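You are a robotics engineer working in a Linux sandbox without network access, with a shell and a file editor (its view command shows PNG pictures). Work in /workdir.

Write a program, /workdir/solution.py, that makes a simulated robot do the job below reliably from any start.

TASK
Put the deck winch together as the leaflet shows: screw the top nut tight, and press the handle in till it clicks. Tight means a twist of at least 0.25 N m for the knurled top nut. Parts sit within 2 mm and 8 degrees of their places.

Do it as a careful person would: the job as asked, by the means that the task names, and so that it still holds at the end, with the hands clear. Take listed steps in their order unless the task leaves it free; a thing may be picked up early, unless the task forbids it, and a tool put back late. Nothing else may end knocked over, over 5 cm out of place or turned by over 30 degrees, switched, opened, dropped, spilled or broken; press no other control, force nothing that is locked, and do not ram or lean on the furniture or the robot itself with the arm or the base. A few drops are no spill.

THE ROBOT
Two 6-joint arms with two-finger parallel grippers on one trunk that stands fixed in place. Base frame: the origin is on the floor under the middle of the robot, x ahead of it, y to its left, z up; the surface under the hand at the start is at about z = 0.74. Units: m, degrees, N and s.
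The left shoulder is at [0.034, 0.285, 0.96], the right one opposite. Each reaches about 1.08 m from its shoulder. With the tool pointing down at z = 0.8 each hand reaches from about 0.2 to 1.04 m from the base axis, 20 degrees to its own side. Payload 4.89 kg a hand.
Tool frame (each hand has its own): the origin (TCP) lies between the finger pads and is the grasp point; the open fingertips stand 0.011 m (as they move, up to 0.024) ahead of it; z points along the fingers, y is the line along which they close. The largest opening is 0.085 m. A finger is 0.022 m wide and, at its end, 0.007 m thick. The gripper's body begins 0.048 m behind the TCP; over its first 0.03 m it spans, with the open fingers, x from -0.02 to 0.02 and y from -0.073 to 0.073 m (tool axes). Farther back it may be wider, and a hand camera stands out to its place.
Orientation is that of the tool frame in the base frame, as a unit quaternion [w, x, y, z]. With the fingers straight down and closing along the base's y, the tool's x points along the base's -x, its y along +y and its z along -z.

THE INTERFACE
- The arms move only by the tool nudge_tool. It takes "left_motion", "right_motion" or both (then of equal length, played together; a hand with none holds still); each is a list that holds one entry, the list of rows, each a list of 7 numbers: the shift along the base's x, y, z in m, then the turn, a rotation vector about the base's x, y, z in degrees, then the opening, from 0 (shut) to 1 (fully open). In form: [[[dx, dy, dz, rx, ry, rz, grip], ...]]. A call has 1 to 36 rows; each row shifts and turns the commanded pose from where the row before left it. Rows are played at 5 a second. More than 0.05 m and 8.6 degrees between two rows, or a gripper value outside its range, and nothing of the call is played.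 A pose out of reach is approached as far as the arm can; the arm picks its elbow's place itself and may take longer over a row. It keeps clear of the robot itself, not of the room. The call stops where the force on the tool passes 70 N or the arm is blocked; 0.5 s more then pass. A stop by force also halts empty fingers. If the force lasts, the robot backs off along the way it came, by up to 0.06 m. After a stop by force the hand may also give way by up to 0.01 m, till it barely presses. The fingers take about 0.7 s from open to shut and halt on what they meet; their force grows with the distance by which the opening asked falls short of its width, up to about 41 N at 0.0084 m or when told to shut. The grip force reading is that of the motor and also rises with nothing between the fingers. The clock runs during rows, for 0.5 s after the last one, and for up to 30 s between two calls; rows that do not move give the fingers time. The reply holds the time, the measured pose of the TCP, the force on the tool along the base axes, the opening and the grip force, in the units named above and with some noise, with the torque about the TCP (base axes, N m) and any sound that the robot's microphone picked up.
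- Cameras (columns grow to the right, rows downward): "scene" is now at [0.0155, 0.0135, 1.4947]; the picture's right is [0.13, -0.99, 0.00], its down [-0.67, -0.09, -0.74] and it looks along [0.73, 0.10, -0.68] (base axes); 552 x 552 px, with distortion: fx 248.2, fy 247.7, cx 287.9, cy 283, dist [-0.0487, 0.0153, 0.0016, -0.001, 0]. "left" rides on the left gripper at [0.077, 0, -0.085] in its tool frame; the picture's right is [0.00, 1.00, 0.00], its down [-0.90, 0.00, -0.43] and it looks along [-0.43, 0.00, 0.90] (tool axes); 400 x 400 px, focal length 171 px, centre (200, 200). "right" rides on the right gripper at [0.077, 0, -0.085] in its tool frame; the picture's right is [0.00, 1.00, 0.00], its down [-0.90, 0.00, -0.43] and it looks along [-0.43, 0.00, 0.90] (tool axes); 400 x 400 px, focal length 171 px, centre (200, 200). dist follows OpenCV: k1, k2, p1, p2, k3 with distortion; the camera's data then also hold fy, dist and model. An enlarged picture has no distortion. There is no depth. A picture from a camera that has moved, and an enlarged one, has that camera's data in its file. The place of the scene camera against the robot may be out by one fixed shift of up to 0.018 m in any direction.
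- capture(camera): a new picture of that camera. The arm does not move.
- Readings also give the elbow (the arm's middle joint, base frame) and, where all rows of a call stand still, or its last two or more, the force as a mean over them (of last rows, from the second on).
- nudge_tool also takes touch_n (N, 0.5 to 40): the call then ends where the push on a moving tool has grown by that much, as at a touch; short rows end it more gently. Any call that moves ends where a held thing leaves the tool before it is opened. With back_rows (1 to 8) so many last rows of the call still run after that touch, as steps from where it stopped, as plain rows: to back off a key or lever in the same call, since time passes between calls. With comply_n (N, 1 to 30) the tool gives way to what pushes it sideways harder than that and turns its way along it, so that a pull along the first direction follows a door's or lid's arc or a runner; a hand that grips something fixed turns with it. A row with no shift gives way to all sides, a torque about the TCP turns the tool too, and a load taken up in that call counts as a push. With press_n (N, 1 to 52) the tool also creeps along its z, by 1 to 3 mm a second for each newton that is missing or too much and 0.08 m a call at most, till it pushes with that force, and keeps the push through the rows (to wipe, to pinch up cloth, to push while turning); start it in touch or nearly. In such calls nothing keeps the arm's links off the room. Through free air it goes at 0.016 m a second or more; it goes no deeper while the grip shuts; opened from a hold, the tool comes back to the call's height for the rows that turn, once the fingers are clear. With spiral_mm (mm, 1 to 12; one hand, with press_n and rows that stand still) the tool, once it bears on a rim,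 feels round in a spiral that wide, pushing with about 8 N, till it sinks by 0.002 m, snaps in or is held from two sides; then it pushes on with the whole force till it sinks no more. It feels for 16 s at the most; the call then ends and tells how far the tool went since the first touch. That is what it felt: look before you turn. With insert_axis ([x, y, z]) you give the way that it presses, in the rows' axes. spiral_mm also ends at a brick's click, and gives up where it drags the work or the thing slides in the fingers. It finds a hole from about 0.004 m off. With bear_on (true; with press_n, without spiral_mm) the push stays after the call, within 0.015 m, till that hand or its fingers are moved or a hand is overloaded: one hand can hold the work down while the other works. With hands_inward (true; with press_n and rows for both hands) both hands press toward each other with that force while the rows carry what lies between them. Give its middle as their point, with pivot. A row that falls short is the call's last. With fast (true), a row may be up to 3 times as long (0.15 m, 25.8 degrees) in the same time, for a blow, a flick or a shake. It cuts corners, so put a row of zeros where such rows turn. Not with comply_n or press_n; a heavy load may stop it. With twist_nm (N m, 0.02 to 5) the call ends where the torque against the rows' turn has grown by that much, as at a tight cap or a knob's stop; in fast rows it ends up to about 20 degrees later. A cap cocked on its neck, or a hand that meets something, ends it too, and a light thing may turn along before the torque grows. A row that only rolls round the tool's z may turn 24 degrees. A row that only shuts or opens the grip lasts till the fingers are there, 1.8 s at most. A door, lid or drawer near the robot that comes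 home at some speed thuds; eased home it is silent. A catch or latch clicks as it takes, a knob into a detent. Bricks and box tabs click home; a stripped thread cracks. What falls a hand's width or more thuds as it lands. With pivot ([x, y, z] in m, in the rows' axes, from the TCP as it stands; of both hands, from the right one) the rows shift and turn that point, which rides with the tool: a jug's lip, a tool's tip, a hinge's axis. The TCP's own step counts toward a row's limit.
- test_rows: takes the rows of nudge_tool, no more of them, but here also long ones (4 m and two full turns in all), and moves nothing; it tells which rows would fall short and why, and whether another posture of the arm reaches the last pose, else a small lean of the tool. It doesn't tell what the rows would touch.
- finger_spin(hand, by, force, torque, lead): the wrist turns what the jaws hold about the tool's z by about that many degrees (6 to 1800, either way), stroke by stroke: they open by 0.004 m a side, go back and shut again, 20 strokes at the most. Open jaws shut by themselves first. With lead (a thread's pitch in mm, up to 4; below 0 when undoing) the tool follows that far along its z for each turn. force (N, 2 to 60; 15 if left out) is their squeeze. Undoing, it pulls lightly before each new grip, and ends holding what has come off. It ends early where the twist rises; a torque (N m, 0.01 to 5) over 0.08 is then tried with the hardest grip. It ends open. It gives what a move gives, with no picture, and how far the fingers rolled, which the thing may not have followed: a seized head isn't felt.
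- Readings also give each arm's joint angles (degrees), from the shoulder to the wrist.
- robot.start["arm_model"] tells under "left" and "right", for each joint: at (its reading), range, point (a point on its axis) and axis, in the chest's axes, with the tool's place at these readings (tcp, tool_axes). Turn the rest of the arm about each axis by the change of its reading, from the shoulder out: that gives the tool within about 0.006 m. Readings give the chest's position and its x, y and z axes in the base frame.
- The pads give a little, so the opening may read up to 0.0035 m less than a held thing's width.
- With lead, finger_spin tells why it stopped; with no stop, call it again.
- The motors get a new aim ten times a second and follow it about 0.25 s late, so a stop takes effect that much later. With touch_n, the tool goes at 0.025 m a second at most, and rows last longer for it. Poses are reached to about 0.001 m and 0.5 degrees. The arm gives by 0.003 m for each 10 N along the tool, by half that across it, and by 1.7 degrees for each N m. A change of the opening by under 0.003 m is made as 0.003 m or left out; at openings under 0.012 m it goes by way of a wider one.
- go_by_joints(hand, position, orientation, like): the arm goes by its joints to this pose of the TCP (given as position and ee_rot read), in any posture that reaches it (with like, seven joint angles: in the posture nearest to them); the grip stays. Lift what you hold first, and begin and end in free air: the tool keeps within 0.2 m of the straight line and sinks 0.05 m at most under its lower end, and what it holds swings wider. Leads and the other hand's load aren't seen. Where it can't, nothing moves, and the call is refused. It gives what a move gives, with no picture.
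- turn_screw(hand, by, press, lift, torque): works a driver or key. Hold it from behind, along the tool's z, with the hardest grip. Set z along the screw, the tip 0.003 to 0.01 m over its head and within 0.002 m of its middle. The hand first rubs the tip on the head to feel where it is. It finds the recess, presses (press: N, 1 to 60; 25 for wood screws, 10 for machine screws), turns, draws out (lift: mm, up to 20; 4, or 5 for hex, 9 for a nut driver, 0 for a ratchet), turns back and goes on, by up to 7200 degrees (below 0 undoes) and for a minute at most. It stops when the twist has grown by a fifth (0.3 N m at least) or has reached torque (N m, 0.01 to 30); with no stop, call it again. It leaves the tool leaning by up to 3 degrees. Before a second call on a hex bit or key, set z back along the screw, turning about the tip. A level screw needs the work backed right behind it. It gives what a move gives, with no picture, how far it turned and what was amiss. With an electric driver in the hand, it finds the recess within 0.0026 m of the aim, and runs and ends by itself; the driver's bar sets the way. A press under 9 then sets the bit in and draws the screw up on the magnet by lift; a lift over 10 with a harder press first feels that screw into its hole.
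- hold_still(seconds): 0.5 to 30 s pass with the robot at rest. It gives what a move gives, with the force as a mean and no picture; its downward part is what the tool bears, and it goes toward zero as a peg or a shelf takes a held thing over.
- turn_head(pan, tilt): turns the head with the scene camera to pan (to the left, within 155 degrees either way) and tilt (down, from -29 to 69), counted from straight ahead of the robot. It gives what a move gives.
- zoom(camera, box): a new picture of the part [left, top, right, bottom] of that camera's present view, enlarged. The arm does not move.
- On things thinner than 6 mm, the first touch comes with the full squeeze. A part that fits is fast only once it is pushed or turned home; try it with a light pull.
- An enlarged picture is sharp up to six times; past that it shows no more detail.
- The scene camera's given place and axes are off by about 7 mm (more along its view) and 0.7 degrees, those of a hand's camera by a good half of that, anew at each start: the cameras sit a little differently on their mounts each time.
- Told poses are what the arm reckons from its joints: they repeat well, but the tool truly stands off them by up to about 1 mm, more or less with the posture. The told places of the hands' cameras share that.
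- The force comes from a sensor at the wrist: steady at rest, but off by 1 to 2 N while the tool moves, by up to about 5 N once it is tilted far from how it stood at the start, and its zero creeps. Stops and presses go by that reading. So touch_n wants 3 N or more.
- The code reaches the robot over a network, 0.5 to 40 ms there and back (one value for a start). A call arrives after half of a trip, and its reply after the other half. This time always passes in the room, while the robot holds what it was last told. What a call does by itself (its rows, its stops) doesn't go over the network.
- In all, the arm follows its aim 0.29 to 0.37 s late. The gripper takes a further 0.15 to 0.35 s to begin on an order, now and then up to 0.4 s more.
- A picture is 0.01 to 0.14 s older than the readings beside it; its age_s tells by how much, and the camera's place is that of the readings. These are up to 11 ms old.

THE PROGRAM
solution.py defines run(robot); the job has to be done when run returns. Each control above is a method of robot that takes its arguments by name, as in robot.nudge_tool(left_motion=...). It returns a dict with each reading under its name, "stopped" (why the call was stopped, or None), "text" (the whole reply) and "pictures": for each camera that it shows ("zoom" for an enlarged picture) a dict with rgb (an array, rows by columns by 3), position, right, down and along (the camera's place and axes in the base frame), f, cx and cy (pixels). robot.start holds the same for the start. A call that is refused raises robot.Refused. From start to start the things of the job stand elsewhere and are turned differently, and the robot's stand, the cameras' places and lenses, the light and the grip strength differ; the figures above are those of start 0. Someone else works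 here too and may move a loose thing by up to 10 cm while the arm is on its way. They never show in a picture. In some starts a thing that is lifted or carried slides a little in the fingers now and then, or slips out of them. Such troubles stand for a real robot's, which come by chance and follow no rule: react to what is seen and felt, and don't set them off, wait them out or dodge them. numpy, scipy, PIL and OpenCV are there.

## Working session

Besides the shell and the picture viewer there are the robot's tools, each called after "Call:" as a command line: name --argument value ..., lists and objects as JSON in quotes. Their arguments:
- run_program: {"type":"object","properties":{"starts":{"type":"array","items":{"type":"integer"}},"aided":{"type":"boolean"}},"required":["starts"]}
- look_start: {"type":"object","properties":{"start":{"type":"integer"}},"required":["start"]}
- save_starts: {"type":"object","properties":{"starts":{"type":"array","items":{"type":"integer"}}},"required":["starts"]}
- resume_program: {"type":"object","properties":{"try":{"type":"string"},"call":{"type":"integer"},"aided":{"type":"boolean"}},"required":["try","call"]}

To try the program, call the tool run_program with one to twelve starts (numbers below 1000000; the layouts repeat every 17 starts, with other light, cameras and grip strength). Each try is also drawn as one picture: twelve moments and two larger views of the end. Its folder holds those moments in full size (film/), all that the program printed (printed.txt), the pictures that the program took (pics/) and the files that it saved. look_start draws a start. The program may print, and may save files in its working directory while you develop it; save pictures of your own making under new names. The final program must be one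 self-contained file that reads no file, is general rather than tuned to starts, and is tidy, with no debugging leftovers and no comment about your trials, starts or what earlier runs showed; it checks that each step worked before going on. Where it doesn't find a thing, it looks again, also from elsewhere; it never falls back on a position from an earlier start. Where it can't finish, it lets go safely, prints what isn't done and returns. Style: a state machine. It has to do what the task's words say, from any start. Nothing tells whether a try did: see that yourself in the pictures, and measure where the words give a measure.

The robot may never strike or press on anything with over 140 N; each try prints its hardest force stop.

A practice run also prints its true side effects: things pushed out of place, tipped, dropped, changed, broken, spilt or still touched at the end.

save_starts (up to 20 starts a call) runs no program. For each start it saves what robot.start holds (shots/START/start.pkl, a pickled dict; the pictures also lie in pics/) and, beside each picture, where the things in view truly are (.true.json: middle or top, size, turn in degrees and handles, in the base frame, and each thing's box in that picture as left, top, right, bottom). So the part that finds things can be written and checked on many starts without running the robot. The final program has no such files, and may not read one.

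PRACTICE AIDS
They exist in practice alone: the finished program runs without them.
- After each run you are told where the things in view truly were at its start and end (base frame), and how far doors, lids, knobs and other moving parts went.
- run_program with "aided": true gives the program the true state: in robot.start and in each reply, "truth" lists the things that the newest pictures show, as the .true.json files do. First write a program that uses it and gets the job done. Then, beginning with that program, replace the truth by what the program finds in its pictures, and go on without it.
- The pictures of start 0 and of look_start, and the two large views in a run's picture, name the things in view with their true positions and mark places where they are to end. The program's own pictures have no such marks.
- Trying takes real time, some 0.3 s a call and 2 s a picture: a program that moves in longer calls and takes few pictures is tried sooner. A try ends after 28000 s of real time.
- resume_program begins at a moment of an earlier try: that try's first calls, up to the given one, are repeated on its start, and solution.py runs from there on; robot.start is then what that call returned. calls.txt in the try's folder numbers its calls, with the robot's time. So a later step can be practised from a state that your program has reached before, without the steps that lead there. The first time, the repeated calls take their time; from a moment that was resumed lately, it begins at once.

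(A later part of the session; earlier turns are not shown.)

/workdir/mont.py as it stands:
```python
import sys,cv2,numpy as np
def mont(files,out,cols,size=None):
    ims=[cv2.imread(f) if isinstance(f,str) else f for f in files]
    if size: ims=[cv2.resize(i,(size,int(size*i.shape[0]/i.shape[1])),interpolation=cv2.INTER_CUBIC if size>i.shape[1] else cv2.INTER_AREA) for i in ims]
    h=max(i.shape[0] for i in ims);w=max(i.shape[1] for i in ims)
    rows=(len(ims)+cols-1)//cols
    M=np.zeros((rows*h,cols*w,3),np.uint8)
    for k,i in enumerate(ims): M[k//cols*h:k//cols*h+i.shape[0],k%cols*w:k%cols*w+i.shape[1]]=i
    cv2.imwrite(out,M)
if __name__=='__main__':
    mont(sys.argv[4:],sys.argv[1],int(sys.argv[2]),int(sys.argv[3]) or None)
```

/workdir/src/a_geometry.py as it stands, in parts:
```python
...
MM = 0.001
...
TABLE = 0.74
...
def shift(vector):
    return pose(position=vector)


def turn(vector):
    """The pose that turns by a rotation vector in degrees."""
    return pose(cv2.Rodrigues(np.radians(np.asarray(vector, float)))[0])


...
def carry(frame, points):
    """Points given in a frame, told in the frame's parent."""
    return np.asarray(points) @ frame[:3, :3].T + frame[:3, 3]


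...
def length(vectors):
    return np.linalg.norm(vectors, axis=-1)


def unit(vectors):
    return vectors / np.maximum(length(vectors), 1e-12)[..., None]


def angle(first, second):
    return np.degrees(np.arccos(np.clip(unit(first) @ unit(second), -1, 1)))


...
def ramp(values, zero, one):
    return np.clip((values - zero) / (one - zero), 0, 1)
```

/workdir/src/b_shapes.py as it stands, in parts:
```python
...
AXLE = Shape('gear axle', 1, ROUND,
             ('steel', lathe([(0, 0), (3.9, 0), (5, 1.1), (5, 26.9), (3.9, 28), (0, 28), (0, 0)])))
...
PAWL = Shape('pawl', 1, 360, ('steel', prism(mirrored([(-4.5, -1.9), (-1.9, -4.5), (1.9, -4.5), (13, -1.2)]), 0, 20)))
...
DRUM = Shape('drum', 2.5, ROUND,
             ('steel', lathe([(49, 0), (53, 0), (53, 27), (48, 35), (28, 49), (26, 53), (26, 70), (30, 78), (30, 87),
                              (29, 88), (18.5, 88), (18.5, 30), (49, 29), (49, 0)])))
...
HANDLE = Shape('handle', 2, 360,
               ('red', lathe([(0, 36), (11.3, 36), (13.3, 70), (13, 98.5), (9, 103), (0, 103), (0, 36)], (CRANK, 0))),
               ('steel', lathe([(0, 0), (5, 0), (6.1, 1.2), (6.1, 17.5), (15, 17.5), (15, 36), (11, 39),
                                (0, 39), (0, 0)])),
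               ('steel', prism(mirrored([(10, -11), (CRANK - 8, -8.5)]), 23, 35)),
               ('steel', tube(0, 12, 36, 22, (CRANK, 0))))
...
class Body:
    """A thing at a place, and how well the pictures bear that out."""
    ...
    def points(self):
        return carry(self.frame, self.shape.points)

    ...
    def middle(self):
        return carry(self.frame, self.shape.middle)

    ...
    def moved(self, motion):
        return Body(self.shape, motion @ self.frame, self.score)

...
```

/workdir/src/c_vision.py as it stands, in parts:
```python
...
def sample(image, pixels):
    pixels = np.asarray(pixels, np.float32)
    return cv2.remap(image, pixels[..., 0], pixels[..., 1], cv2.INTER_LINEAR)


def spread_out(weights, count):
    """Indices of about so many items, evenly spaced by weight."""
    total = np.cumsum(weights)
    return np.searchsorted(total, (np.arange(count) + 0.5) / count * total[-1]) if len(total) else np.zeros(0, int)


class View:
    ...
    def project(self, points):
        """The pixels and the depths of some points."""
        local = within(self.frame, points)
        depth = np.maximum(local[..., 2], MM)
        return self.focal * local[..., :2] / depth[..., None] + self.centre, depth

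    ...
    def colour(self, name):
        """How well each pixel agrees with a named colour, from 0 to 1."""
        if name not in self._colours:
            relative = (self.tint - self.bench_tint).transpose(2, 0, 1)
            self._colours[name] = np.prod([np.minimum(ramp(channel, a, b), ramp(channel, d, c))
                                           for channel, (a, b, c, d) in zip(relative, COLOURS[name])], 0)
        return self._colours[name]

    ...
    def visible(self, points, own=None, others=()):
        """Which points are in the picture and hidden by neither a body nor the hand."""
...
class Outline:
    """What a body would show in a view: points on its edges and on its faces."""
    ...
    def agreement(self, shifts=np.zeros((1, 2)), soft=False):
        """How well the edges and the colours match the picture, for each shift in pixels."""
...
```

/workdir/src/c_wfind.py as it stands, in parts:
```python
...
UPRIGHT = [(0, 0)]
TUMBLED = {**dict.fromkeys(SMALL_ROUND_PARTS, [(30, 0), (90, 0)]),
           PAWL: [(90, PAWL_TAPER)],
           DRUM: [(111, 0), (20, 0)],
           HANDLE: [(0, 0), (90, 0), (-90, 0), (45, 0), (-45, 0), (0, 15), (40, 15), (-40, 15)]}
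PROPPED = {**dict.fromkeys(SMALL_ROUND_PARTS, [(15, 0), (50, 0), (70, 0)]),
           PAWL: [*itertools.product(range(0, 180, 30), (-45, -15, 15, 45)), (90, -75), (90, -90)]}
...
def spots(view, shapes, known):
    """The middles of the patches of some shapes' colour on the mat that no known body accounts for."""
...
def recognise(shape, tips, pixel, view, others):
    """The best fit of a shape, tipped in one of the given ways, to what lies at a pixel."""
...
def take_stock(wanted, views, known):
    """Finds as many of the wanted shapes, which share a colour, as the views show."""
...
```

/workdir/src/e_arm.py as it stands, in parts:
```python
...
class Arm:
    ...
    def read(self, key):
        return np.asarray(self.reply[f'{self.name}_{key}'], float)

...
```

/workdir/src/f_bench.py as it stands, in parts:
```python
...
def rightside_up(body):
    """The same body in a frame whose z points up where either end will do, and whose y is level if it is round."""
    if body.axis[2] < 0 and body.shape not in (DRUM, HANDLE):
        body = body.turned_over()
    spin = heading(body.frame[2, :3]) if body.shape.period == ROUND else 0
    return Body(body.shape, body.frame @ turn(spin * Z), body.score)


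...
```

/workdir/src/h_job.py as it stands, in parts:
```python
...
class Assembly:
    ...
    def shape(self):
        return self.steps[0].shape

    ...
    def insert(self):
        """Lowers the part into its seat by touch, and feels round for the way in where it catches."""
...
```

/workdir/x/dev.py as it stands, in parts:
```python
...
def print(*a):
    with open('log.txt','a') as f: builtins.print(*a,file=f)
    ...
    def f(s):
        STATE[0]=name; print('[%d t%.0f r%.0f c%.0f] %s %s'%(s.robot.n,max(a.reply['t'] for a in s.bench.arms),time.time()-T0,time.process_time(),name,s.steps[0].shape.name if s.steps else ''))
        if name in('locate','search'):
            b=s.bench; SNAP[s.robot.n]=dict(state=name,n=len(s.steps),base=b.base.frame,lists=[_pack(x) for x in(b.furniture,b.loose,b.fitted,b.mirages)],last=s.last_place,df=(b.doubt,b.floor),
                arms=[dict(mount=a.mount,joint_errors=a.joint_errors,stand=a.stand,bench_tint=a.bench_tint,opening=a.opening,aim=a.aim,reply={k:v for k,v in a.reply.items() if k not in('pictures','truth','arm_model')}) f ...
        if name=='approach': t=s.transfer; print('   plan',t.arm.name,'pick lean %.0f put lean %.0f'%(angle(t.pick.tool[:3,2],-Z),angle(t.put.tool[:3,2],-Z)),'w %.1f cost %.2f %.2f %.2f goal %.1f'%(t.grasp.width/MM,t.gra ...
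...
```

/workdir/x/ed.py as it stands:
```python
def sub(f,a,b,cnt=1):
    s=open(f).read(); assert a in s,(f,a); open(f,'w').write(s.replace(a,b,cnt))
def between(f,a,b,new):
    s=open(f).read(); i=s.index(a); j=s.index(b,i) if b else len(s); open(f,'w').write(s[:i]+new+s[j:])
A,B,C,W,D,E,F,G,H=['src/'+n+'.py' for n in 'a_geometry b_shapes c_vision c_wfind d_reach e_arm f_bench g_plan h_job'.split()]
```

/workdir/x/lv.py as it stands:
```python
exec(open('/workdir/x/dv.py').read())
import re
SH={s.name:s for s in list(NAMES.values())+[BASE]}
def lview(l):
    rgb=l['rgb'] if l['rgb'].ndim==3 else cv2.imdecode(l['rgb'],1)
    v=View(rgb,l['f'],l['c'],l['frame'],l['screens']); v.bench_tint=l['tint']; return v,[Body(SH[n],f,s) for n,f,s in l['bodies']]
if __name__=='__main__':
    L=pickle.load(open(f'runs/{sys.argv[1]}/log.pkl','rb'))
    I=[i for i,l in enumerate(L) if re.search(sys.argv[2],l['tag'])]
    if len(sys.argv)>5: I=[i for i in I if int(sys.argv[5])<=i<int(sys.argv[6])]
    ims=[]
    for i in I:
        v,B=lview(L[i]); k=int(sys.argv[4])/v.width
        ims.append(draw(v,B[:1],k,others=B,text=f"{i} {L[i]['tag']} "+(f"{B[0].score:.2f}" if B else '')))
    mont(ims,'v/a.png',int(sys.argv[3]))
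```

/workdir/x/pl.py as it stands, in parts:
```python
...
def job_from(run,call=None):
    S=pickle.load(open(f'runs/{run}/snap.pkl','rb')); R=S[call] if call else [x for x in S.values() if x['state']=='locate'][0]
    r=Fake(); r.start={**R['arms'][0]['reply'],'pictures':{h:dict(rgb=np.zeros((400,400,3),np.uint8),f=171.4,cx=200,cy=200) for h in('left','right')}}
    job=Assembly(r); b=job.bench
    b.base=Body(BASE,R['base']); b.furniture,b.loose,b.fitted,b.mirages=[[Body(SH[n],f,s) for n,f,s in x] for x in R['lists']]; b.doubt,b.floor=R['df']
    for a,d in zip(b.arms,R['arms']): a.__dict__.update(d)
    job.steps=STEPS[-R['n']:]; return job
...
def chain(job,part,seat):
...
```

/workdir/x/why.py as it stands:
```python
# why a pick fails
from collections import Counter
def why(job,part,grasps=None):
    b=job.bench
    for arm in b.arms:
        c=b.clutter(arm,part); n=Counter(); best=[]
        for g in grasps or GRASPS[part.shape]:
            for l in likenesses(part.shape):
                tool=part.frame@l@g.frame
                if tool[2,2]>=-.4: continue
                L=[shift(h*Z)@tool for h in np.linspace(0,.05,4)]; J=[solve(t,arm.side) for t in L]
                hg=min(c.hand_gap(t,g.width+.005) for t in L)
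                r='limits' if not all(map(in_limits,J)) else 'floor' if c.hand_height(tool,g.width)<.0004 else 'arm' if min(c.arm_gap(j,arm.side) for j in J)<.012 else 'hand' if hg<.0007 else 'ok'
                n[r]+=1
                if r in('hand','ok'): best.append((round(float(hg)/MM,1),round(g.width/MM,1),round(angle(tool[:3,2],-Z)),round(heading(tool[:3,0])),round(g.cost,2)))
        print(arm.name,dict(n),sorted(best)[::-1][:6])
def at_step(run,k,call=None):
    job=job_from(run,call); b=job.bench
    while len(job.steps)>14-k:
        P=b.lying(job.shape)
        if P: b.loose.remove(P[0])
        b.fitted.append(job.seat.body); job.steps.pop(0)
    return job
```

```bash
cd /workdir && head -90 runs/027_start124/log.txt | cut -c1-190
```

```text
[0 t0 r0 c1] find_base gear axle
   overview ['base 0.66 [854.8  44.3 806.8] yaw -1 tilt 0', 'parts board 0.89 [852.6 264.9 753. ] yaw -85 tilt 0', 'leaflet 0.84 [1098.1 -219.   872.5] yaw -87 tilt 0', 'leaflet 0.80 [1060.2
[5 t7 r11 c2] calibrate gear axle
   cal True 42 [839.9  50.2 740. ] 0.07 [3.32 0.71 2.34 0.41] [0.76 4.56 2.97 0.41]
   survey ['0.80', '0.30', '0.85', '0.63']
[37 t89 r85 c8] search gear axle
   known parts board 0.79 [842.7 271.2 753. ] yaw -84 tilt 0 
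   known leaflet 0.80 [1096.5 -206.4  872.5] yaw -86 tilt 0 
   known leaflet 0.85 [1041.3  410.8  872.5] yaw 90 tilt 0 
   known handle rest 0.94 [ 919.6 -308.5  754. ] yaw -94 tilt 0 
   known drum 0.76 [ 686.  -213.8  784. ] yaw 3 tilt 0 
   known handle 0.91 [ 877.8 -368.8  755.2] yaw 98 tilt 86 
   known bearing spacer 1.12 [992.1  53.7 746. ] yaw -0 tilt 0 
   known top nut 1.01 [687.1 232.5 746. ] yaw -6 tilt 0 
   known gear 1.03 [809.8 444.6 747. ] yaw 17 tilt 0 
   known gear 1.06 [835.6 522.4 747. ] yaw 22 tilt 0 
   known top ring 1.02 [891.5 235.9 765. ] yaw -6 tilt 0 
   known roller bearing 0.87 [ 845.7 -132.1  751. ] yaw 9 tilt 0 
   known roller bearing 0.86 [789.2 -56.1 751. ] yaw -3 tilt 0 
   known thrust washer 1.10 [884.5 327.6 768.5] yaw -7 tilt 0 
   known pawl 0.99 [ 782. -298.  750.] yaw 140 tilt 0 
   known gear axle 1.04 [655.1  58.  754. ] yaw -1 tilt 0 
   known gear axle 1.02 [735.4 -14.1 754. ] yaw -6 tilt 0 
   known pawl 1.00 [725.6  27.1 750. ] yaw -169 tilt 0 
[122 t351 r1254 c149] locate gear axle
   study gear axle 0.92 [655.6  57.8 754. ] yaw -160 tilt 0 
[126 t360 r1262 c150] approach gear axle
   plan left pick lean 0 put lean 0 w 10.0 cost 0.17 0.01 0.42 goal 0.0 
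[130 t377 r1276 c151] grasp gear axle
   131 touch_=6 [ 0.13  0.03 -0.76  0.01 -0.11 -0.01] F [ 0.8 -0.4 -0.1] M [0.04 0.13 0.01] w 26.0 0.0 
[133 t386 r1283 c151] carry gear axle
   DROP 134 stopped in row 12 (left hand): the held  [0.8462, 0.1045, 0.8477] [0.4614, -0.4742, 1.128] 0.0 0.0852
Setback: the gear axle slipped out of the hand.
[134 t390 r1286 c151] recover gear axle
[134 t390 r1286 c151] search gear axle
   trace gear axle 0.06 [840.5  82.5 785.1] yaw 0 tilt 2 
   known gear axle 0.90 [817.4  87.  778. ] yaw 7 tilt 0 
[144 t425 r1318 c153] locate gear axle
   study gear axle 0.78 [735.8 -14.1 754. ] yaw -36 tilt 0 
[148 t436 r1377 c202] approach gear axle
   plan left pick lean 0 put lean 0 w 10.0 cost 0.00 0.00 0.00 goal 0.0 
[151 t474 r1402 c202] grasp gear axle
   152 touch_=6 [ 0.14  0.43 -0.64  0.15 -0.02 -0.03] F [ 0.9 -0.7 -0.2] M [0.09 0.13 0.01] w 26.0 0.0 
[154 t482 r1410 c202] carry gear axle
[155 t486 r1414 c202] set_down gear axle
   156 touch_=4 [-0.36 -0.26  5.89  0.    0.11 -0.07] F [ 1.3 -0.9  0. ] M [0.13 0.2  0.  ] w 10.0 46.6 
   157 touch_=4 [-0.27 -0.46  0.19  0.    0.11 -0.07] F [ 1.2 -1.   0.1] M [0.14 0.14 0.  ] w 10.0 47.2 ['stopped in row 10 (left hand): TOUCH']
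[159 t495 r1424 c202] locate gear axle
   study gear axle 0.90 [679.8 119.8 754. ] yaw 59 tilt 0 
[163 t505 r1512 c268] approach gear axle
   plan right pick lean 0 put lean 0 w 10.0 cost 0.00 0.01 0.00 goal 0.0 
[167 t552 r1542 c268] grasp gear axle
   168 touch_=6 [ 0.57  0.04 -0.66 -0.2   0.31 -0.12] F [ 0.1 -0.2  0. ] M [0.01 0.02 0.  ] w 26.0 0.2 
[170 t562 r1549 c268] carry gear axle
[171 t564 r1552 c268] set_down gear axle
   172 touch_=4 [0.11 0.16 5.8  0.   0.   0.18] F [0.2 0.2 0.6] M [-0.03  0.03  0.02] w 10.0 46.2 
   173 touch_=4 [0.11 0.06 0.2  0.   0.   0.18] F [0.5 0.3 1.5] M [-0.02  0.07  0.  ] w 10.0 46.7 ['stopped in row 10 (right hand): TOUCH']
[175 t573 r1561 c268] locate gear axle
   study gear axle 0.93 [679.8 119.7 754. ] yaw -72 tilt 0 
[179 t584 r1647 c333] approach gear axle
   plan right pick lean 0 put lean 0 w 10.0 cost 0.00 0.06 0.06 goal 0.0 
[182 t621 r1674 c333] grasp gear axle
   183 touch_=6 [-0.2  -0.66 -0.27  0.22 -0.13  0.1 ] F [0.3 0.2 0.9] M [-0.02  0.06  0.01] w 26.4 0.1 
[185 t630 r1684 c333] carry gear axle
[186 t632 r1687 c333] set_down gear axle
   187 touch_=4 [ 0.16  0.89  5.9  -0.1  -0.06 -0.06] F [ 0.4 -0.3  0.5] M [0.04 0.08 0.  ] w 9.6 46.5 
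   188 touch_=4 [ 0.46  0.99  0.   -0.1  -0.06 -0.06] F [0.5 0.2 1.1] M [0.03 0.05 0.01] w 9.6 46.5 ['stopped in row 10 (right hand): TOUCH']
[190 t642 r1697 c333] locate gear axle
   study gear axle 0.77 [680.7 120.7 754. ] yaw 8 tilt 0 
[194 t652 r1778 c396] approach gear axle
   plan left pick lean 0 put lean 0 w 10.0 cost 0.00 0.10 0.09 goal 0.0 
[198 t698 r1810 c397] grasp gear axle
   199 touch_=6 [-0.44 -0.25  0.15  0.11  0.21  0.14] F [ 0.3 -0.5  0.2] M [0.06 0.06 0.  ] w 26.4 0.0 
[201 t707 r1818 c397] carry gear axle
[202 t712 r1823 c397] set_down gear axle
   203 touch_=4 [ 0.49  0.3   6.    0.24  0.15 -0.05] F [ 0.3 -0.2 -0.2] M [0.01 0.06 0.  ] w 10.0 47.3 
   204 touch_=4 [ 0.38  0.21  0.    0.24  0.15 -0.05] F [ 0.6 -0.8  1. ] M [0.09 0.06 0.  ] w 10.0 46.5 ['stopped in row 10 (left hand): TOUCH']
[206 t721 r1832 c397] locate gear axle
   study gear axle 0.89 [680.2 120.1 754. ] yaw 101 tilt 0 
[210 t730 r1917 c461] approach gear axle
   plan right pick lean 0 put lean 0 w 10.0 cost 0.00 0.07 0.07 goal 0.0 
[214 t776 r1946 c461] grasp gear axle
   215 touch_=6 [ 0.28 -0.49  0.34  0.    0.12 -0.19] F [-0.2  0.4  0.9] M [-0.05 -0.02  0.02] w 26.4 0.1 
[217 t786 r1955 c461] carry gear axle
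[218 t788 r1957 c461] set_down gear axle
   219 touch_=4 [0.41 0.1  6.2  0.   0.   0.34] F [0.1 0.5 0.5] M [-0.08  0.03 -0.01] w 10.0 47.1 
   220 touch_=4 [0.31 0.1  0.2  0.   0.   0.34] F [-0.2  0.1  1.8] M [-0.03  0.01  0.02] w 10.0 46.8 ['stopped in row 10 (right hand): TOUCH']
[222 t797 r1965 c461] locate gear axle
   study gear axle 0.74 [679.9 120.4 754. ] yaw -153 tilt 0 
[226 t808 r2045 c524] approach gear axle
```

```bash
cd /workdir && grep -n -B8 -A22 DROP runs/027_start123/log.txt | cut -c1-170; python - <<'E'
import pickle
L=pickle.load(open('runs/027_start123/log.pkl','rb'))
I=[i for i,l in enumerate(L) if i>50 and l['tag'].startswith('search')]
for i in I[:45]: l=L[i]; print(i,l['tag'],l['frame'][:3,3].round(2),[(n,(f[:3,3]*1000).round(0).tolist(),round(s,2)) for n,f,s in l['bodies']])
E
cat x/dv.py
```

```text
87-The gear is in place.
88-[172 t489 r1336 c119] locate pawl
89-   study pawl 0.94 [ 657.2 -230.1  750. ] yaw 40 tilt 0 
90-[176 t501 r1346 c121] approach pawl
91-   plan left pick lean 3 put lean 3 w 17.6 cost 0.25 0.07 1.10 goal 0.0 
92-[181 t519 r1358 c121] grasp pawl
93-   182 touch_=6 [ 0.27 -0.2   0.82  0.11 -0.28  0.05] F [0.  0.2 0.8] M [-0.05  0.    0.  ] w 32.8 0.0 
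94-[184 t528 r1365 c121] carry pawl
95:   DROP 185 stopped in row 5 (left hand): the held t [0.675, -0.2071, 0.8659] [0.4603, -0.4738, 1.1273] 0.0058 0.0356
96-Setback: the pawl slipped out of the hand.
97-[185 t530 r1367 c122] recover pawl
98-[185 t530 r1367 c122] search pawl
99-[274 t830 r1668 c178] locate pawl
100-   study pawl 0.87 [654.   22.2 750. ] yaw 69 tilt 0 
101-[278 t842 r1680 c180] approach pawl
102-   plan left pick lean 3 put lean 3 w 17.6 cost 0.25 0.01 1.10 goal 0.0 
103-[281 t851 r1688 c180] grasp pawl
104-   282 touch_=6 [ 0.14 -0.12 -0.11  0.29  0.21  0.02] F [0.  0.  1.2] M [-0.05  0.05  0.03] w 33.1 0.0 
105-[284 t859 r1696 c180] carry pawl
106-   load True 0.82 [ 0.12 -0.14  0.1  -0.33 -0.75  0.36] nominal 
107-[287 t870 r1712 c181] insert pawl
108-   288 touch_=4 [ 0.31  0.03 11.41  0.31  0.31 -0.05] F [ 0.1 -0.1  1.5] M [-0.01  0.07  0.  ] w 17.6 44.8 
109-   289 touch_=4 [ 0.3   0.24  4.91  0.31  0.31 -0.05] F [-0.4 -0.2  1.5] M [-0.02  0.    0.01] w 17.6 44.6 
110-   290 touch_=4 [ 0.3   0.24  0.01  0.31  0.31 -0.05] F [-0.1 -0.2  1.7] M [-0.02  0.03 -0.01] w 17.6 44.8 ['stopped in row 9 (left hand): TOUCH']
111-[292 t882 r1726 c181] inspect pawl
112-   sits True 0.90 [-0.   -0.    0.26 -2.06  4.98  0.84] 
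113-The pawl is in place.
114-[293 t882 r1727 c181] locate pawl
115-[293 t882 r1727 c181] search pawl
116-Setback: no pawl is in sight.
117-[367 t1122 r1983 c226] search pawl
64 search#189 [ 0.68 -0.22  1.01] []
65 search#191 [ 0.68 -0.34  0.98] []
66 search#194 [ 0.68 -0.08  0.98] []
67 search#196 pawl [ 0.6  -0.24  0.92] []
68 search#198 pawl [ 0.6  -0.25  0.91] []
69 search#200 [0.57 0.4  1.06] []
70 search#202 [0.81 0.4  1.06] []
71 search#204 [0.85 0.36 1.02] []
72 search#206 [0.85 0.12 1.07] []
73 search#208 [0.81 0.14 1.06] []
74 search#210 [0.57 0.14 1.06] []
75 search#213 [ 0.57 -0.4   1.05] []
76 search#215 [ 0.81 -0.4   1.05] []
77 search#217 [ 1.   -0.36  1.05] []
78 search#219 [ 1.03 -0.12  1.05] []
79 search#221 [ 0.81 -0.14  1.05] []
80 search#223 [ 0.57 -0.14  1.05] []
81 search#225 pawl [0.74 0.15 0.92] []
82 search#227 pawl [ 0.91 -0.22  1.  ] []
83 search#229 [ 0.86 -0.11  0.98] []
84 search#232 [0.85 0.11 0.98] []
85 search#234 pawl [0.78 0.58 0.91] []
86 search#237 pawl [ 0.93 -0.2   0.91] []
87 search#240 pawl [0.81 0.58 0.91] []
88 search#242 [0.49 0.53 1.02] []
89 search#244 [0.73 0.53 1.02] []
90 search#246 [0.89 0.54 1.12] []
91 search#248 [0.85 0.22 1.12] []
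92 search#250 [0.73 0.27 1.02] []
93 search#252 [0.49 0.27 1.02] []
94 search#255 [ 0.5  -0.53  1.02] []
95 search#257 [ 0.74 -0.53  1.02] []
96 search#259 [ 0.93 -0.49  1.02] []
97 search#261 [ 0.93 -0.3   0.97] []
98 search#263 [ 0.74 -0.27  1.02] []
99 search#265 [ 0.5  -0.27  1.02] []
100 search#268 pawl [0.91 0.03 0.94] []
101 search#270 pawl [0.87 0.07 0.93] []
102 search#272 pawl [0.9  0.07 0.93] []
103 search#274 pawl [0.91 0.07 0.93] []
109 search#295 [0.65 0.03 1.02] []
110 search#298 [ 0.66 -0.1   0.98] []
111 search#301 [0.65 0.15 0.98] []
112 search#303 [0.57 0.4  1.06] []
113 search#305 [0.81 0.4  1.06] []
import sys,pickle,glob,time
sys.path[:0]=['.','x']
t0=time.time()
for f in sorted(glob.glob('src/[a-y]_*.py')): exec(compile(open(f).read(),f,'exec'))
from mont import mont
np.set_printoptions(precision=3,suppress=True,linewidth=170)
NAMES={'gear axle':AXLE,'winch gear':GEAR,'winch pawl':PAWL,'thrust washer':WASHER,'roller bearing':BEARING,'bearing spacer':SPACER,'winch drum':DRUM,'top ring':RING,'knurled top nut':NUT,'winch handle':HANDLE,'winch parts board':BOARD,'handle rest':REST,'leaflet':LEAFLET}
def tbody(t):
    s=NAMES[t['name']]; return Body(s,shift(t['centre'])@turn(t['yaw']*Z)@shift(-s.middle))
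def draw(view,bodies,k=2,others=None,col=(0,255,0),text=''):
    im=cv2.resize(view.rgb[:,:,::-1],None,fx=k,fy=k,interpolation=cv2.INTER_CUBIC)
    for b in bodies:
        o=Outline(b,view,[c for c in (bodies if others is None else others) if c is not b],int(np.clip(b.shape.size*view.pixels_per_metre(b.middle)*k*.8,60,900)))
        for p in o.pixels: cv2.circle(im,tuple(np.round(((p+.5)*k-.5)*4).astype(int)),3,col,-1,cv2.LINE_AA,2)
    cv2.putText(im,text,(3,14),0,.45,(0,255,255),1)
    return im
```

```bash
cd /workdir && python x/lv.py 027_start123 search 3 400 64 70; cat > x/t123.py <<'E'
exec(open('x/lv.py').read().split("if __name__")[0])
L=pickle.load(open('runs/027_start123/log.pkl','rb'))
ims=[]
for i in 67,68:
    v,_=lview(L[i]); known=[Body(SH[n],f,s) for n,f,s in L[i]['known']]
    for px in spots(v,[PAWL],known):
        for nm,t in ('up',UPRIGHT),('tum',TUMBLED[PAWL]),('prop',PROPPED[PAWL]):
            b=recognise(PAWL,t,px,v,known); print(i,px,nm,round(b.score,2),b.middle,b.frame[2,:3],Outline(b,v,known).agreement().ravel())
E
python x/t123.py
```

```text
67 [219. 223.] up 0.26 [ 0.605 -0.247  0.75 ] [0. 0. 1.] [0.468 0.275]
67 [219. 223.] tum 0.18 [ 0.605 -0.244  0.747] [-0.093  0.995 -0.017] [0.574 0.113]
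67 [219. 223.] prop 0.44 [ 0.604 -0.248  0.751] [1.    0.003 0.023] [0.845 0.38 ]
67 [175. 237.] up 0.24 [ 0.603 -0.246  0.75 ] [0. 0. 1.] [0.39  0.309]
67 [175. 237.] tum 0.18 [ 0.605 -0.244  0.747] [-0.093  0.995 -0.017] [0.574 0.113]
67 [175. 237.] prop 0.44 [ 0.604 -0.248  0.751] [ 0.999 -0.003 -0.035] [0.836 0.397]
68 [208. 146.] up 0.27 [ 0.602 -0.248  0.75 ] [0. 0. 1.] [0.493 0.28 ]
68 [208. 146.] tum 0.17 [ 0.603 -0.252  0.747] [-0.101  0.994  0.039] [0.506 0.113]
68 [208. 146.] prop 0.43 [ 0.604 -0.248  0.749] [1.    0.008 0.003] [0.818 0.39 ]
68 [162. 160.] up 0.27 [ 0.602 -0.248  0.75 ] [0. 0. 1.] [0.493 0.282]
68 [162. 160.] tum 0.17 [ 0.6   -0.254  0.747] [-0.048  0.999  0.004] [0.447 0.149]
68 [162. 160.] prop 0.43 [ 0.604 -0.248  0.749] [1.    0.008 0.003] [0.818 0.39 ]
68 [254. 132.] up 0.22 [ 0.605 -0.249  0.75 ] [0. 0. 1.] [0.365 0.295]
68 [254. 132.] tum 0.08 [ 0.609 -0.244  0.744] [-0.286  0.958 -0.004] [0.12  0.158]
68 [254. 132.] prop 0.3 [ 0.605 -0.248  0.755] [0.986 0.003 0.165] [0.629 0.311]
```

View /workdir/v/a.png

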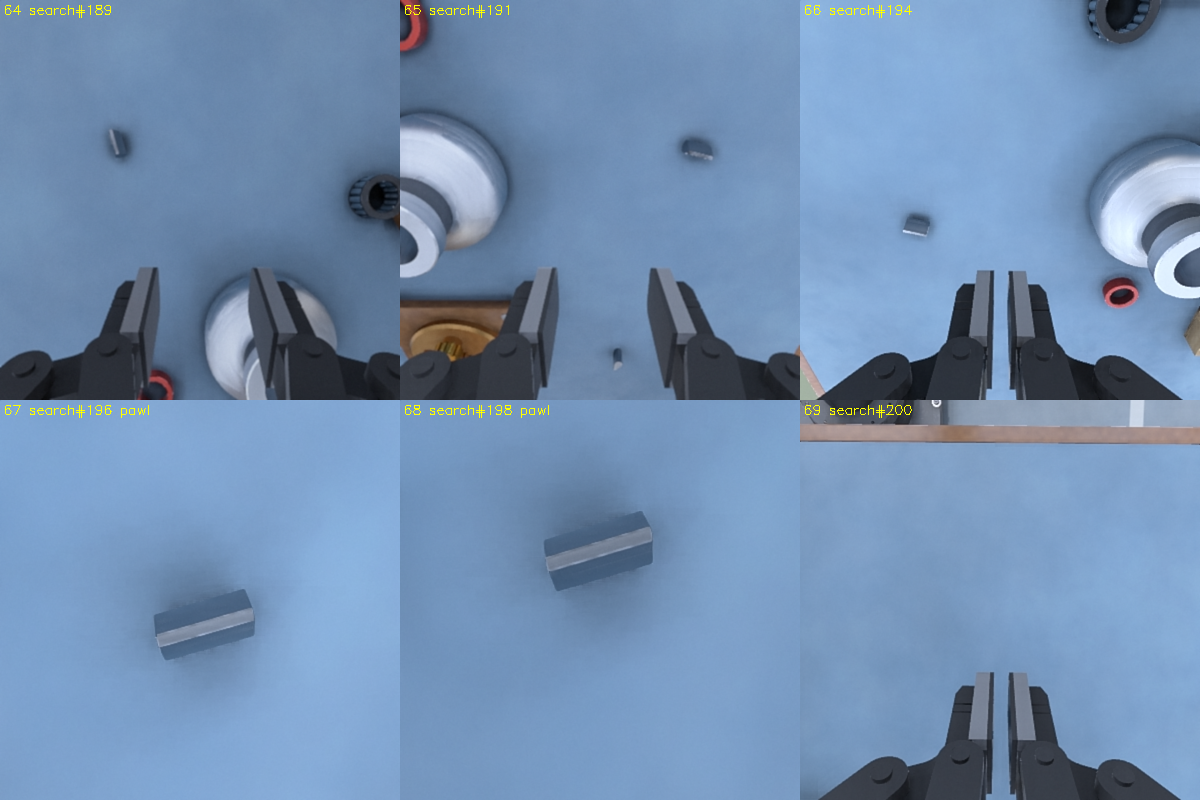

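```bash
cd /workdir
cat > x/steel.py <<'E'
exec(open('x/lv.py').read().split("if __name__")[0])
rows=[]
for r in sorted(glob.glob('runs/02[3-7]_*/log.pkl')):
    L=pickle.load(open(r,'rb'))
    for l in L:
        if not l['tag'].startswith('locate') or not l['bodies']: continue
        v,(b,*_)=lview(l)
        if b.shape not in(AXLE,PAWL,DRUM,HANDLE) or b.score<.55: continue
        n=b.shape.normals@b.frame[:3,:3].T; e=unit(v.eye-b.points); f=(n*e).sum(1)
        ok=(f>.25)&(b.shape.colours=='steel')&v.visible(b.points,b)
        I=np.flatnonzero(ok)[::max(1,ok.sum()//150)]
        if len(I)<5: continue
        c=sample(v.colour('steel'),v.project(b.points[I])[0][:,None])[:,0]
        rows.append(np.c_[n[I,2],(2*f[I,None]*n[I]-e[I])[:,2],c,np.full(len(I),b.shape.size>.1)])
R=np.concatenate(rows)
for big in 0,1:
  print('big' if big else 'small','rows nz, cols mirror z',np.arange(-1,1,.25))
  for a in np.arange(-.3,1,.2):
    print('%5.1f'%a,' '.join('%.2f(%5d)'%(R[m,2].mean(),m.sum()) if (m:=(R[:,3]==big)&(R[:,0]>=a)&(R[:,0]<a+.2)&(R[:,1]>=z)&(R[:,1]<z+.25)).sum()>5 else ' '*11 for z in np.arange(-1,1,.25)))
E
python x/steel.py; cat x/pl.py x/chaos.py x/chaos2.py; cat x/mc2.py
```

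```text
small rows nz, cols mirror z [-1.   -0.75 -0.5  -0.25  0.    0.25  0.5   0.75]
 -0.3 0.15(   62)                                                                                    
 -0.1 0.04( 1007) 0.02(18463)                                                                        
  0.1 0.09(   36) 0.04(   22) 0.55(   12)                                                            
  0.3 0.23(  112) 0.29(  124) 0.37(   73) 0.78(   34) 1.00(   20)                                    
  0.5                         0.71(  104) 0.79(   61) 0.99(   24) 1.00(   34) 0.99(   10)            
  0.7                         0.89(   61) 0.97( 4188) 0.99(  470) 0.89( 1185) 0.92(  759) 1.00(  479)
  0.9                                                 0.99(   18) 1.00(   22) 0.98( 5171) 0.99(12803)
big rows nz, cols mirror z [-1.   -0.75 -0.5  -0.25  0.    0.25  0.5   0.75]
 -0.3 0.17(   37)                                                                                    
 -0.1 0.28( 2832) 0.49( 2631)                                                                        
  0.1 0.32(  123) 0.38(  176) 0.64(   27) 0.99(    8)                                                
  0.3             0.69(   97) 0.87(  129) 0.97(   90) 0.99(   58) 1.00(    7)                        
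  0.5             0.90( 1262) 0.92(  246) 0.88(  279) 0.93(  300) 1.00(   45) 1.00(   30)            
  0.7                         0.97(   67) 0.96(  824) 1.00( 2656) 0.99( 1276) 1.00(  608) 1.00(  504)
  0.9                                                 0.97(   24) 0.75(  197) 0.90( 4661) 0.89(12453)
# offline bench from a snapshot
__name__='x'
exec(open('/workdir/x/lv.py').read())
class Fake:
    class Refused(Exception): pass
def job_from(run,call=None):
    S=pickle.load(open(f'runs/{run}/snap.pkl','rb')); R=S[call] if call else [x for x in S.values() if x['state']=='locate'][0]
    r=Fake(); r.start={**R['arms'][0]['reply'],'pictures':{h:dict(rgb=np.zeros((400,400,3),np.uint8),f=171.4,cx=200,cy=200) for h in('left','right')}}
    job=Assembly(r); b=job.bench
    b.base=Body(BASE,R['base']); b.furniture,b.loose,b.fitted,b.mirages=[[Body(SH[n],f,s) for n,f,s in x] for x in R['lists']]; b.doubt,b.floor=R['df']
    for a,d in zip(b.arms,R['arms']): a.__dict__.update(d)
    job.steps=STEPS[-R['n']:]; return job
def show(t): return 'NONE' if not t else '%s pick %.0f put %.0f w %.1f cost %.2f %.2f %.2f goal %.1f'%(t.arm.name,angle(t.pick.tool[:3,2],-Z),angle(t.put.tool[:3,2],-Z),t.grasp.width/MM,t.grasp.cost,t.pick.cost,t.put.cost,t.goal.cost)
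def chain(job,part,seat):
    out=[]
    for _ in range(5):
        t0=time.time(); t=plan(job.bench,part,seat); out.append(show(t)+' %.0fs'%(time.time()-t0)+(' SEAT' if t and t.goal.entry else ''))
        if not t or t.goal.entry: break
        if part in job.bench.loose: job.bench.loose.remove(part)
        part=t.goal.body
    return ' | '.join(out)

LIMIT=3600; DONE=set(); _carry=Assembly.carry
def _chaos(self):
    k=14-len(self.steps); arm=self.arm
    rng=np.random.default_rng([k,int(self.bench.arms[0].mount[0,3]*1e7)%9973])
    if k in CHAOS and k not in DONE:
        DONE.add(k)
        if rng.random()<CHAOS[k]:
            c=self.bench.clutter(arm)
            for _ in range(60):
                xy=(self.part.middle+rng.random()*(self.seat.body.middle-self.part.middle))[:2]+rng.normal(0,.03,2)
                tool=sight_line(rng.uniform(0,360),rng.choice([-1,1])*rng.uniform(50,65)); h=arm.load.moved(tool)
                if angle(h.axis,Z)<48: continue
                tool=shift(np.r_[xy-h.middle[:2],TABLE+rng.uniform(.03,.07)-h.points[:,2].min()])@tool; j=solve(tool,arm.side)
                if in_limits(j) and arm.gap(j,c)>.022 and arm.route(tool,c):
                    self.bench.go(arm,tool); print('   CHAOS',arm.load.shape.name,(arm.held.middle/MM).round())
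                    load,arm.load=arm.load,None; arm.set_opening(arm.width+.015); arm.play([STILL]*10); arm.load=load
                    raise Trouble('thrown')
    return _carry(self)
Assembly.carry=_chaos
_locate=Assembly.locate
def _flip(self):
    b=self.bench
    if self.shape is NUT and 'flip' not in DONE and b.lying(NUT) and int(b.arms[0].mount[0,3]*1e7)%100<FLIP*100:
        DONE.add('flip'); p=b.lying(NUT)[0]; b.loose[b.loose.index(p)]=p.turned_over(); print('   CHAOS flip')
    return _locate(self)
Assembly.locate=_flip

# lays parts on their side on purpose
LIMIT=4800; LAID=set(); _plan=plan
def plan(bench,part,seat):
    k=14-len(JOB[0].steps); s=part.shape
    rng=np.random.default_rng([k,7,int(bench.arms[0].mount[0,3]*1e7)%9973])
    if k in LAY and k not in LAID:
        LAID.add(k)
        if rng.random()<LAY[k]:
            clutter={arm:bench.clutter(arm,part) for arm in bench.arms}
            att=PAWL_ON_FLANK if s is PAWL else turn(111*X) if s is DRUM else turn(90*X)@turn(15*Z)
            goals=as_it_lies(Body(s,att),free_spot(bench,part))
            for g in goals: g.cost=1+3*rng.random()
            if t:=best_transfer(clutter,part,goals): print('   CHAOS lay',s.name); return t
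    return _plan(bench,part,seat)
# dropped parts on and round the base: python x/mc2.py seed n steps...
exec(open('/workdir/x/pl.py').read()); exec(open('/workdir/x/why.py').read())
RUNS=['015_start%d'%s for s in (5,8,12,13,15,16)]+['014_start%d'%s for s in (0,3,7,10,11)]
def case(seed,k,lying):
    rng=np.random.default_rng([seed,k]); run=RUNS[rng.integers(len(RUNS))]
    job=at_step(run,k); b=job.bench; p=b.lying(job.shape)[0]; b.loose.remove(p); s=p.shape
    T=KDTree(np.concatenate([x.points for x in b.bodies()]))
    for _ in range(500):
        xy=b.base.frame[:2,3]+rng.uniform(-.075,.075,2)
        att=turn(rng.uniform(0,360)*Z)
        if lying: att=att@(PAWL_ON_FLANK if s is PAWL else turn(90*X)@turn(15*Z))
        q=Body(s,att); q=q.moved(shift(np.r_[xy,0]-np.r_[q.middle[:2],q.points[:,2].min()]))
        lv=levels(np.r_[xy,TABLE],.003,b.bodies()).max(); q=rightside_up(q.moved(shift(lv*Z)))
        up=q.points[q.points[:,2]>lv+.003]
        inside=any((length(x.points[:,:2]-xy)<.003).any() and x.points[length(x.points[:,:2]-xy)<.003,2].max()>lv+.002 for x in b.bodies())
        if T.query(up)[0].min()>.0017 and not inside: b.loose.insert(0,q); return run,job,q,lv
for a in sys.argv[3:]:
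    k=int(a.rstrip('L')); bad=worse=0; n=int(sys.argv[2])
    for seed in range(int(sys.argv[1]),int(sys.argv[1])+n):
        run,job,q,lv=case(seed,k,a[-1]=='L')
        if not plan_removal(job.bench,q):
            bad+=1; t0=time.time(); t=plan_rescue(job.bench,q); worse+=not t
            print('  ',a,seed,run[4:],'bx %.2f'%job.bench.base.frame[0,3],((q.middle-job.bench.base.frame[:3,3])/MM).round(),'axis %.0f'%heading(q.axis),show(t),'%.0fs'%(time.time()-t0),flush=True)
    print(a,q.shape.name,'bad',bad,'unrescued',worse,'of',n,flush=True)
```

```bash
cd /workdir && cat > x/fp.py <<'E'
# re-run take_stock on logged follow-up pictures of steel parts
exec(open('x/lv.py').read().split("if __name__")[0])
for r in sys.argv[1:]:
    L=pickle.load(open(r+'/log.pkl','rb')); n=0
    for i,l in enumerate(L):
        if l.get('wanted',[''])[0] not in('pawl','gear axle'): continue
        v,B=lview(l); known=[Body(SH[n],f,s) for n,f,s in l['known']]; n+=1
        N=take_stock([SH[w] for w in l['wanted']],[v],known)
        d=lambda B:[(b.shape.name,round(b.score,2),(b.middle/MM).round().tolist(),round(angle(b.axis,Z))) for b in B]
        if len(N)!=len(B) or any(a.shape is not b.shape or length(a.middle-b.middle)>.003 for a,b in zip(N,B)): print(r[5:],i,d(B),'->',d(N),flush=True)
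    print(r,n,'pictures')
E
python - <<'E'
exec(open('x/ed.py').read())
between(C,"        facing = (unit(eye - shape.points)","\n        points = carry(body.frame, np.r_",'''        sights = unit(eye - shape.points)
        facing = (sights * shape.normals).sum(1)
        reflected_rise = 2 * facing * body.skyward - sights @ body.frame[2, :3]
        mirrors_sky = ramp(body.skyward, -0.02, 0.6) * ramp(reflected_rise, -0.7, -0.2)  # only there is steel grey
        faces = spread_out(np.maximum(facing, 0) * np.where(shape.colours == 'steel', mirrors_sky + 1e-3, 1), count // 2)
''')
E
python x/t123.py; (timeout 500 python x/fp.py runs/027_start123 runs/027_start124 > /tmp/a.txt &  timeout 500 python x/fp.py runs/025_start10[789] runs/025_start11[1-8] > /tmp/b.txt; wait); cat /tmp/a.txt /tmp/b.txt
```

```text
67 [219. 223.] up 0.26 [ 0.605 -0.247  0.75 ] [0. 0. 1.] [0.468 0.277]
67 [219. 223.] tum 0.18 [ 0.605 -0.244  0.747] [-0.093  0.995 -0.017] [0.574 0.113]
67 [219. 223.] prop 0.85 [ 0.604 -0.248  0.751] [1.    0.003 0.023] [0.845 0.974]
67 [175. 237.] up 0.25 [ 0.603 -0.246  0.75 ] [0. 0. 1.] [0.426 0.285]
67 [175. 237.] tum 0.18 [ 0.605 -0.244  0.747] [-0.093  0.995 -0.017] [0.574 0.113]
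67 [175. 237.] prop 0.86 [ 0.604 -0.248  0.751] [ 0.999 -0.003 -0.035] [0.836 0.998]
68 [208. 146.] up 0.27 [ 0.602 -0.248  0.75 ] [0. 0. 1.] [0.493 0.282]
68 [208. 146.] tum 0.17 [ 0.603 -0.252  0.747] [-0.101  0.994  0.039] [0.506 0.113]
68 [208. 146.] prop 0.84 [ 0.604 -0.248  0.749] [1.    0.008 0.003] [0.818 0.997]
68 [162. 160.] up 0.23 [ 0.603 -0.245  0.75 ] [0. 0. 1.] [0.373 0.303]
68 [162. 160.] tum 0.15 [ 0.605 -0.244  0.746] [-0.161  0.986 -0.047] [0.431 0.112]
68 [162. 160.] prop 0.84 [ 0.604 -0.248  0.749] [1.    0.008 0.003] [0.818 0.997]
68 [254. 132.] up 0.23 [ 0.605 -0.249  0.75 ] [0. 0. 1.] [0.365 0.298]
68 [254. 132.] tum 0.11 [ 0.604 -0.252  0.749] [-0.297  0.951 -0.088] [0.229 0.151]
68 [254. 132.] prop 0.61 [ 0.605 -0.248  0.756] [ 1.    -0.003 -0.011] [0.61 0.9 ]
027_start123 67 [] -> [('pawl', 0.85, [604.0, -248.0, 751.0], 89)]
027_start123 68 [] -> [('pawl', 0.84, [604.0, -248.0, 749.0], 90)]
027_start123 146 [] -> [('pawl', 0.76, [604.0, -247.0, 754.0], 87)]
027_start123 147 [] -> [('pawl', 0.81, [604.0, -247.0, 749.0], 90)]
027_start123 187 [] -> [('pawl', 0.82, [604.0, -248.0, 749.0], 91)]
027_start123 226 [] -> [('pawl', 0.82, [604.0, -248.0, 749.0], 90)]
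027_start123 244 [('pawl', 0.71, [953.0, 370.0, 748.0], 91)] -> [('pawl', 0.67, [951.0, 371.0, 753.0], 111)]
027_start123 262 [] -> [('pawl', 0.85, [604.0, -248.0, 749.0], 90)]
runs/027_start123 53 pictures
runs/027_start124 5 pictures
runs/025_start107 4 pictures
runs/025_start108 6 pictures
025_start109 37 [('gear axle', 0.99, [813.0, 337.0, 754.0], 0), ('pawl', 0.48, [852.0, 341.0, 749.0], 90), ('pawl', 0.47, [855.0, 324.0, 746.0], 82)] -> [('gear axle', 0.99, [813.0, 337.0, 754.0], 0), ('pawl', 0.51, [848.0, 318.0, 754.0], 12), ('pawl', 0.51, [854.0, 342.0, 748.0], 91)]
025_start109 38 [('pawl', 0.48, [852.0, 341.0, 749.0], 90)] -> [('pawl', 0.46, [849.0, 294.0, 754.0], 15)]
runs/025_start109 5 pictures
runs/025_start111 4 pictures
runs/025_start112 4 pictures
runs/025_start113 4 pictures
runs/025_start114 4 pictures
025_start115 39 [('gear axle', 0.57, [755.0, -112.0, 766.0], 13)] -> []
runs/025_start115 5 pictures
runs/025_start116 4 pictures
runs/025_start117 4 pictures
runs/025_start118 4 pictures
```

```bash
cd /workdir && cat x/why.py; cat > x/t2.py <<'E'
exec(open('/workdir/x/pl.py').read())
for yaw in sys.argv[1:]:
    job=job_from('027_start123',293); b=job.bench
    q=Body(PAWL,turn(float(yaw)*Z)@turn(-90*Y)@turn(90*X)); q=rightside_up(q.moved(shift([.604-q.middle[0],-.248-q.middle[1],TABLE-q.bottom]))); b.loose.insert(0,q)
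    print(yaw,q.frame[2,:3],chain(job,q,job.seat),flush=True)
E
(timeout 400 python x/t2.py 0 > /tmp/a.txt & timeout 400 python x/t2.py 76 > /tmp/b.txt; wait); cat /tmp/a.txt /tmp/b.txt
```

```text
# why a pick fails
from collections import Counter
def why(job,part,grasps=None):
    b=job.bench
    for arm in b.arms:
        c=b.clutter(arm,part); n=Counter(); best=[]
        for g in grasps or GRASPS[part.shape]:
            for l in likenesses(part.shape):
                tool=part.frame@l@g.frame
                if tool[2,2]>=-.4: continue
                L=[shift(h*Z)@tool for h in np.linspace(0,.05,4)]; J=[solve(t,arm.side) for t in L]
                hg=min(c.hand_gap(t,g.width+.005) for t in L)
                r='limits' if not all(map(in_limits,J)) else 'floor' if c.hand_height(tool,g.width)<.0004 else 'arm' if min(c.arm_gap(j,arm.side) for j in J)<.012 else 'hand' if hg<.0007 else 'ok'
                n[r]+=1
                if r in('hand','ok'): best.append((round(float(hg)/MM,1),round(g.width/MM,1),round(angle(tool[:3,2],-Z)),round(heading(tool[:3,0])),round(g.cost,2)))
        print(arm.name,dict(n),sorted(best)[::-1][:6])
def at_step(run,k,call=None):
    job=job_from(run,call); b=job.bench
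    while len(job.steps)>14-k:
        P=b.lying(job.shape)
        if P: b.loose.remove(P[0])
        b.fitted.append(job.seat.body); job.steps.pop(0)
    return job
0 [1. 0. 0.] NONE 3s
76 [1. 0. 0.] NONE 3s
```

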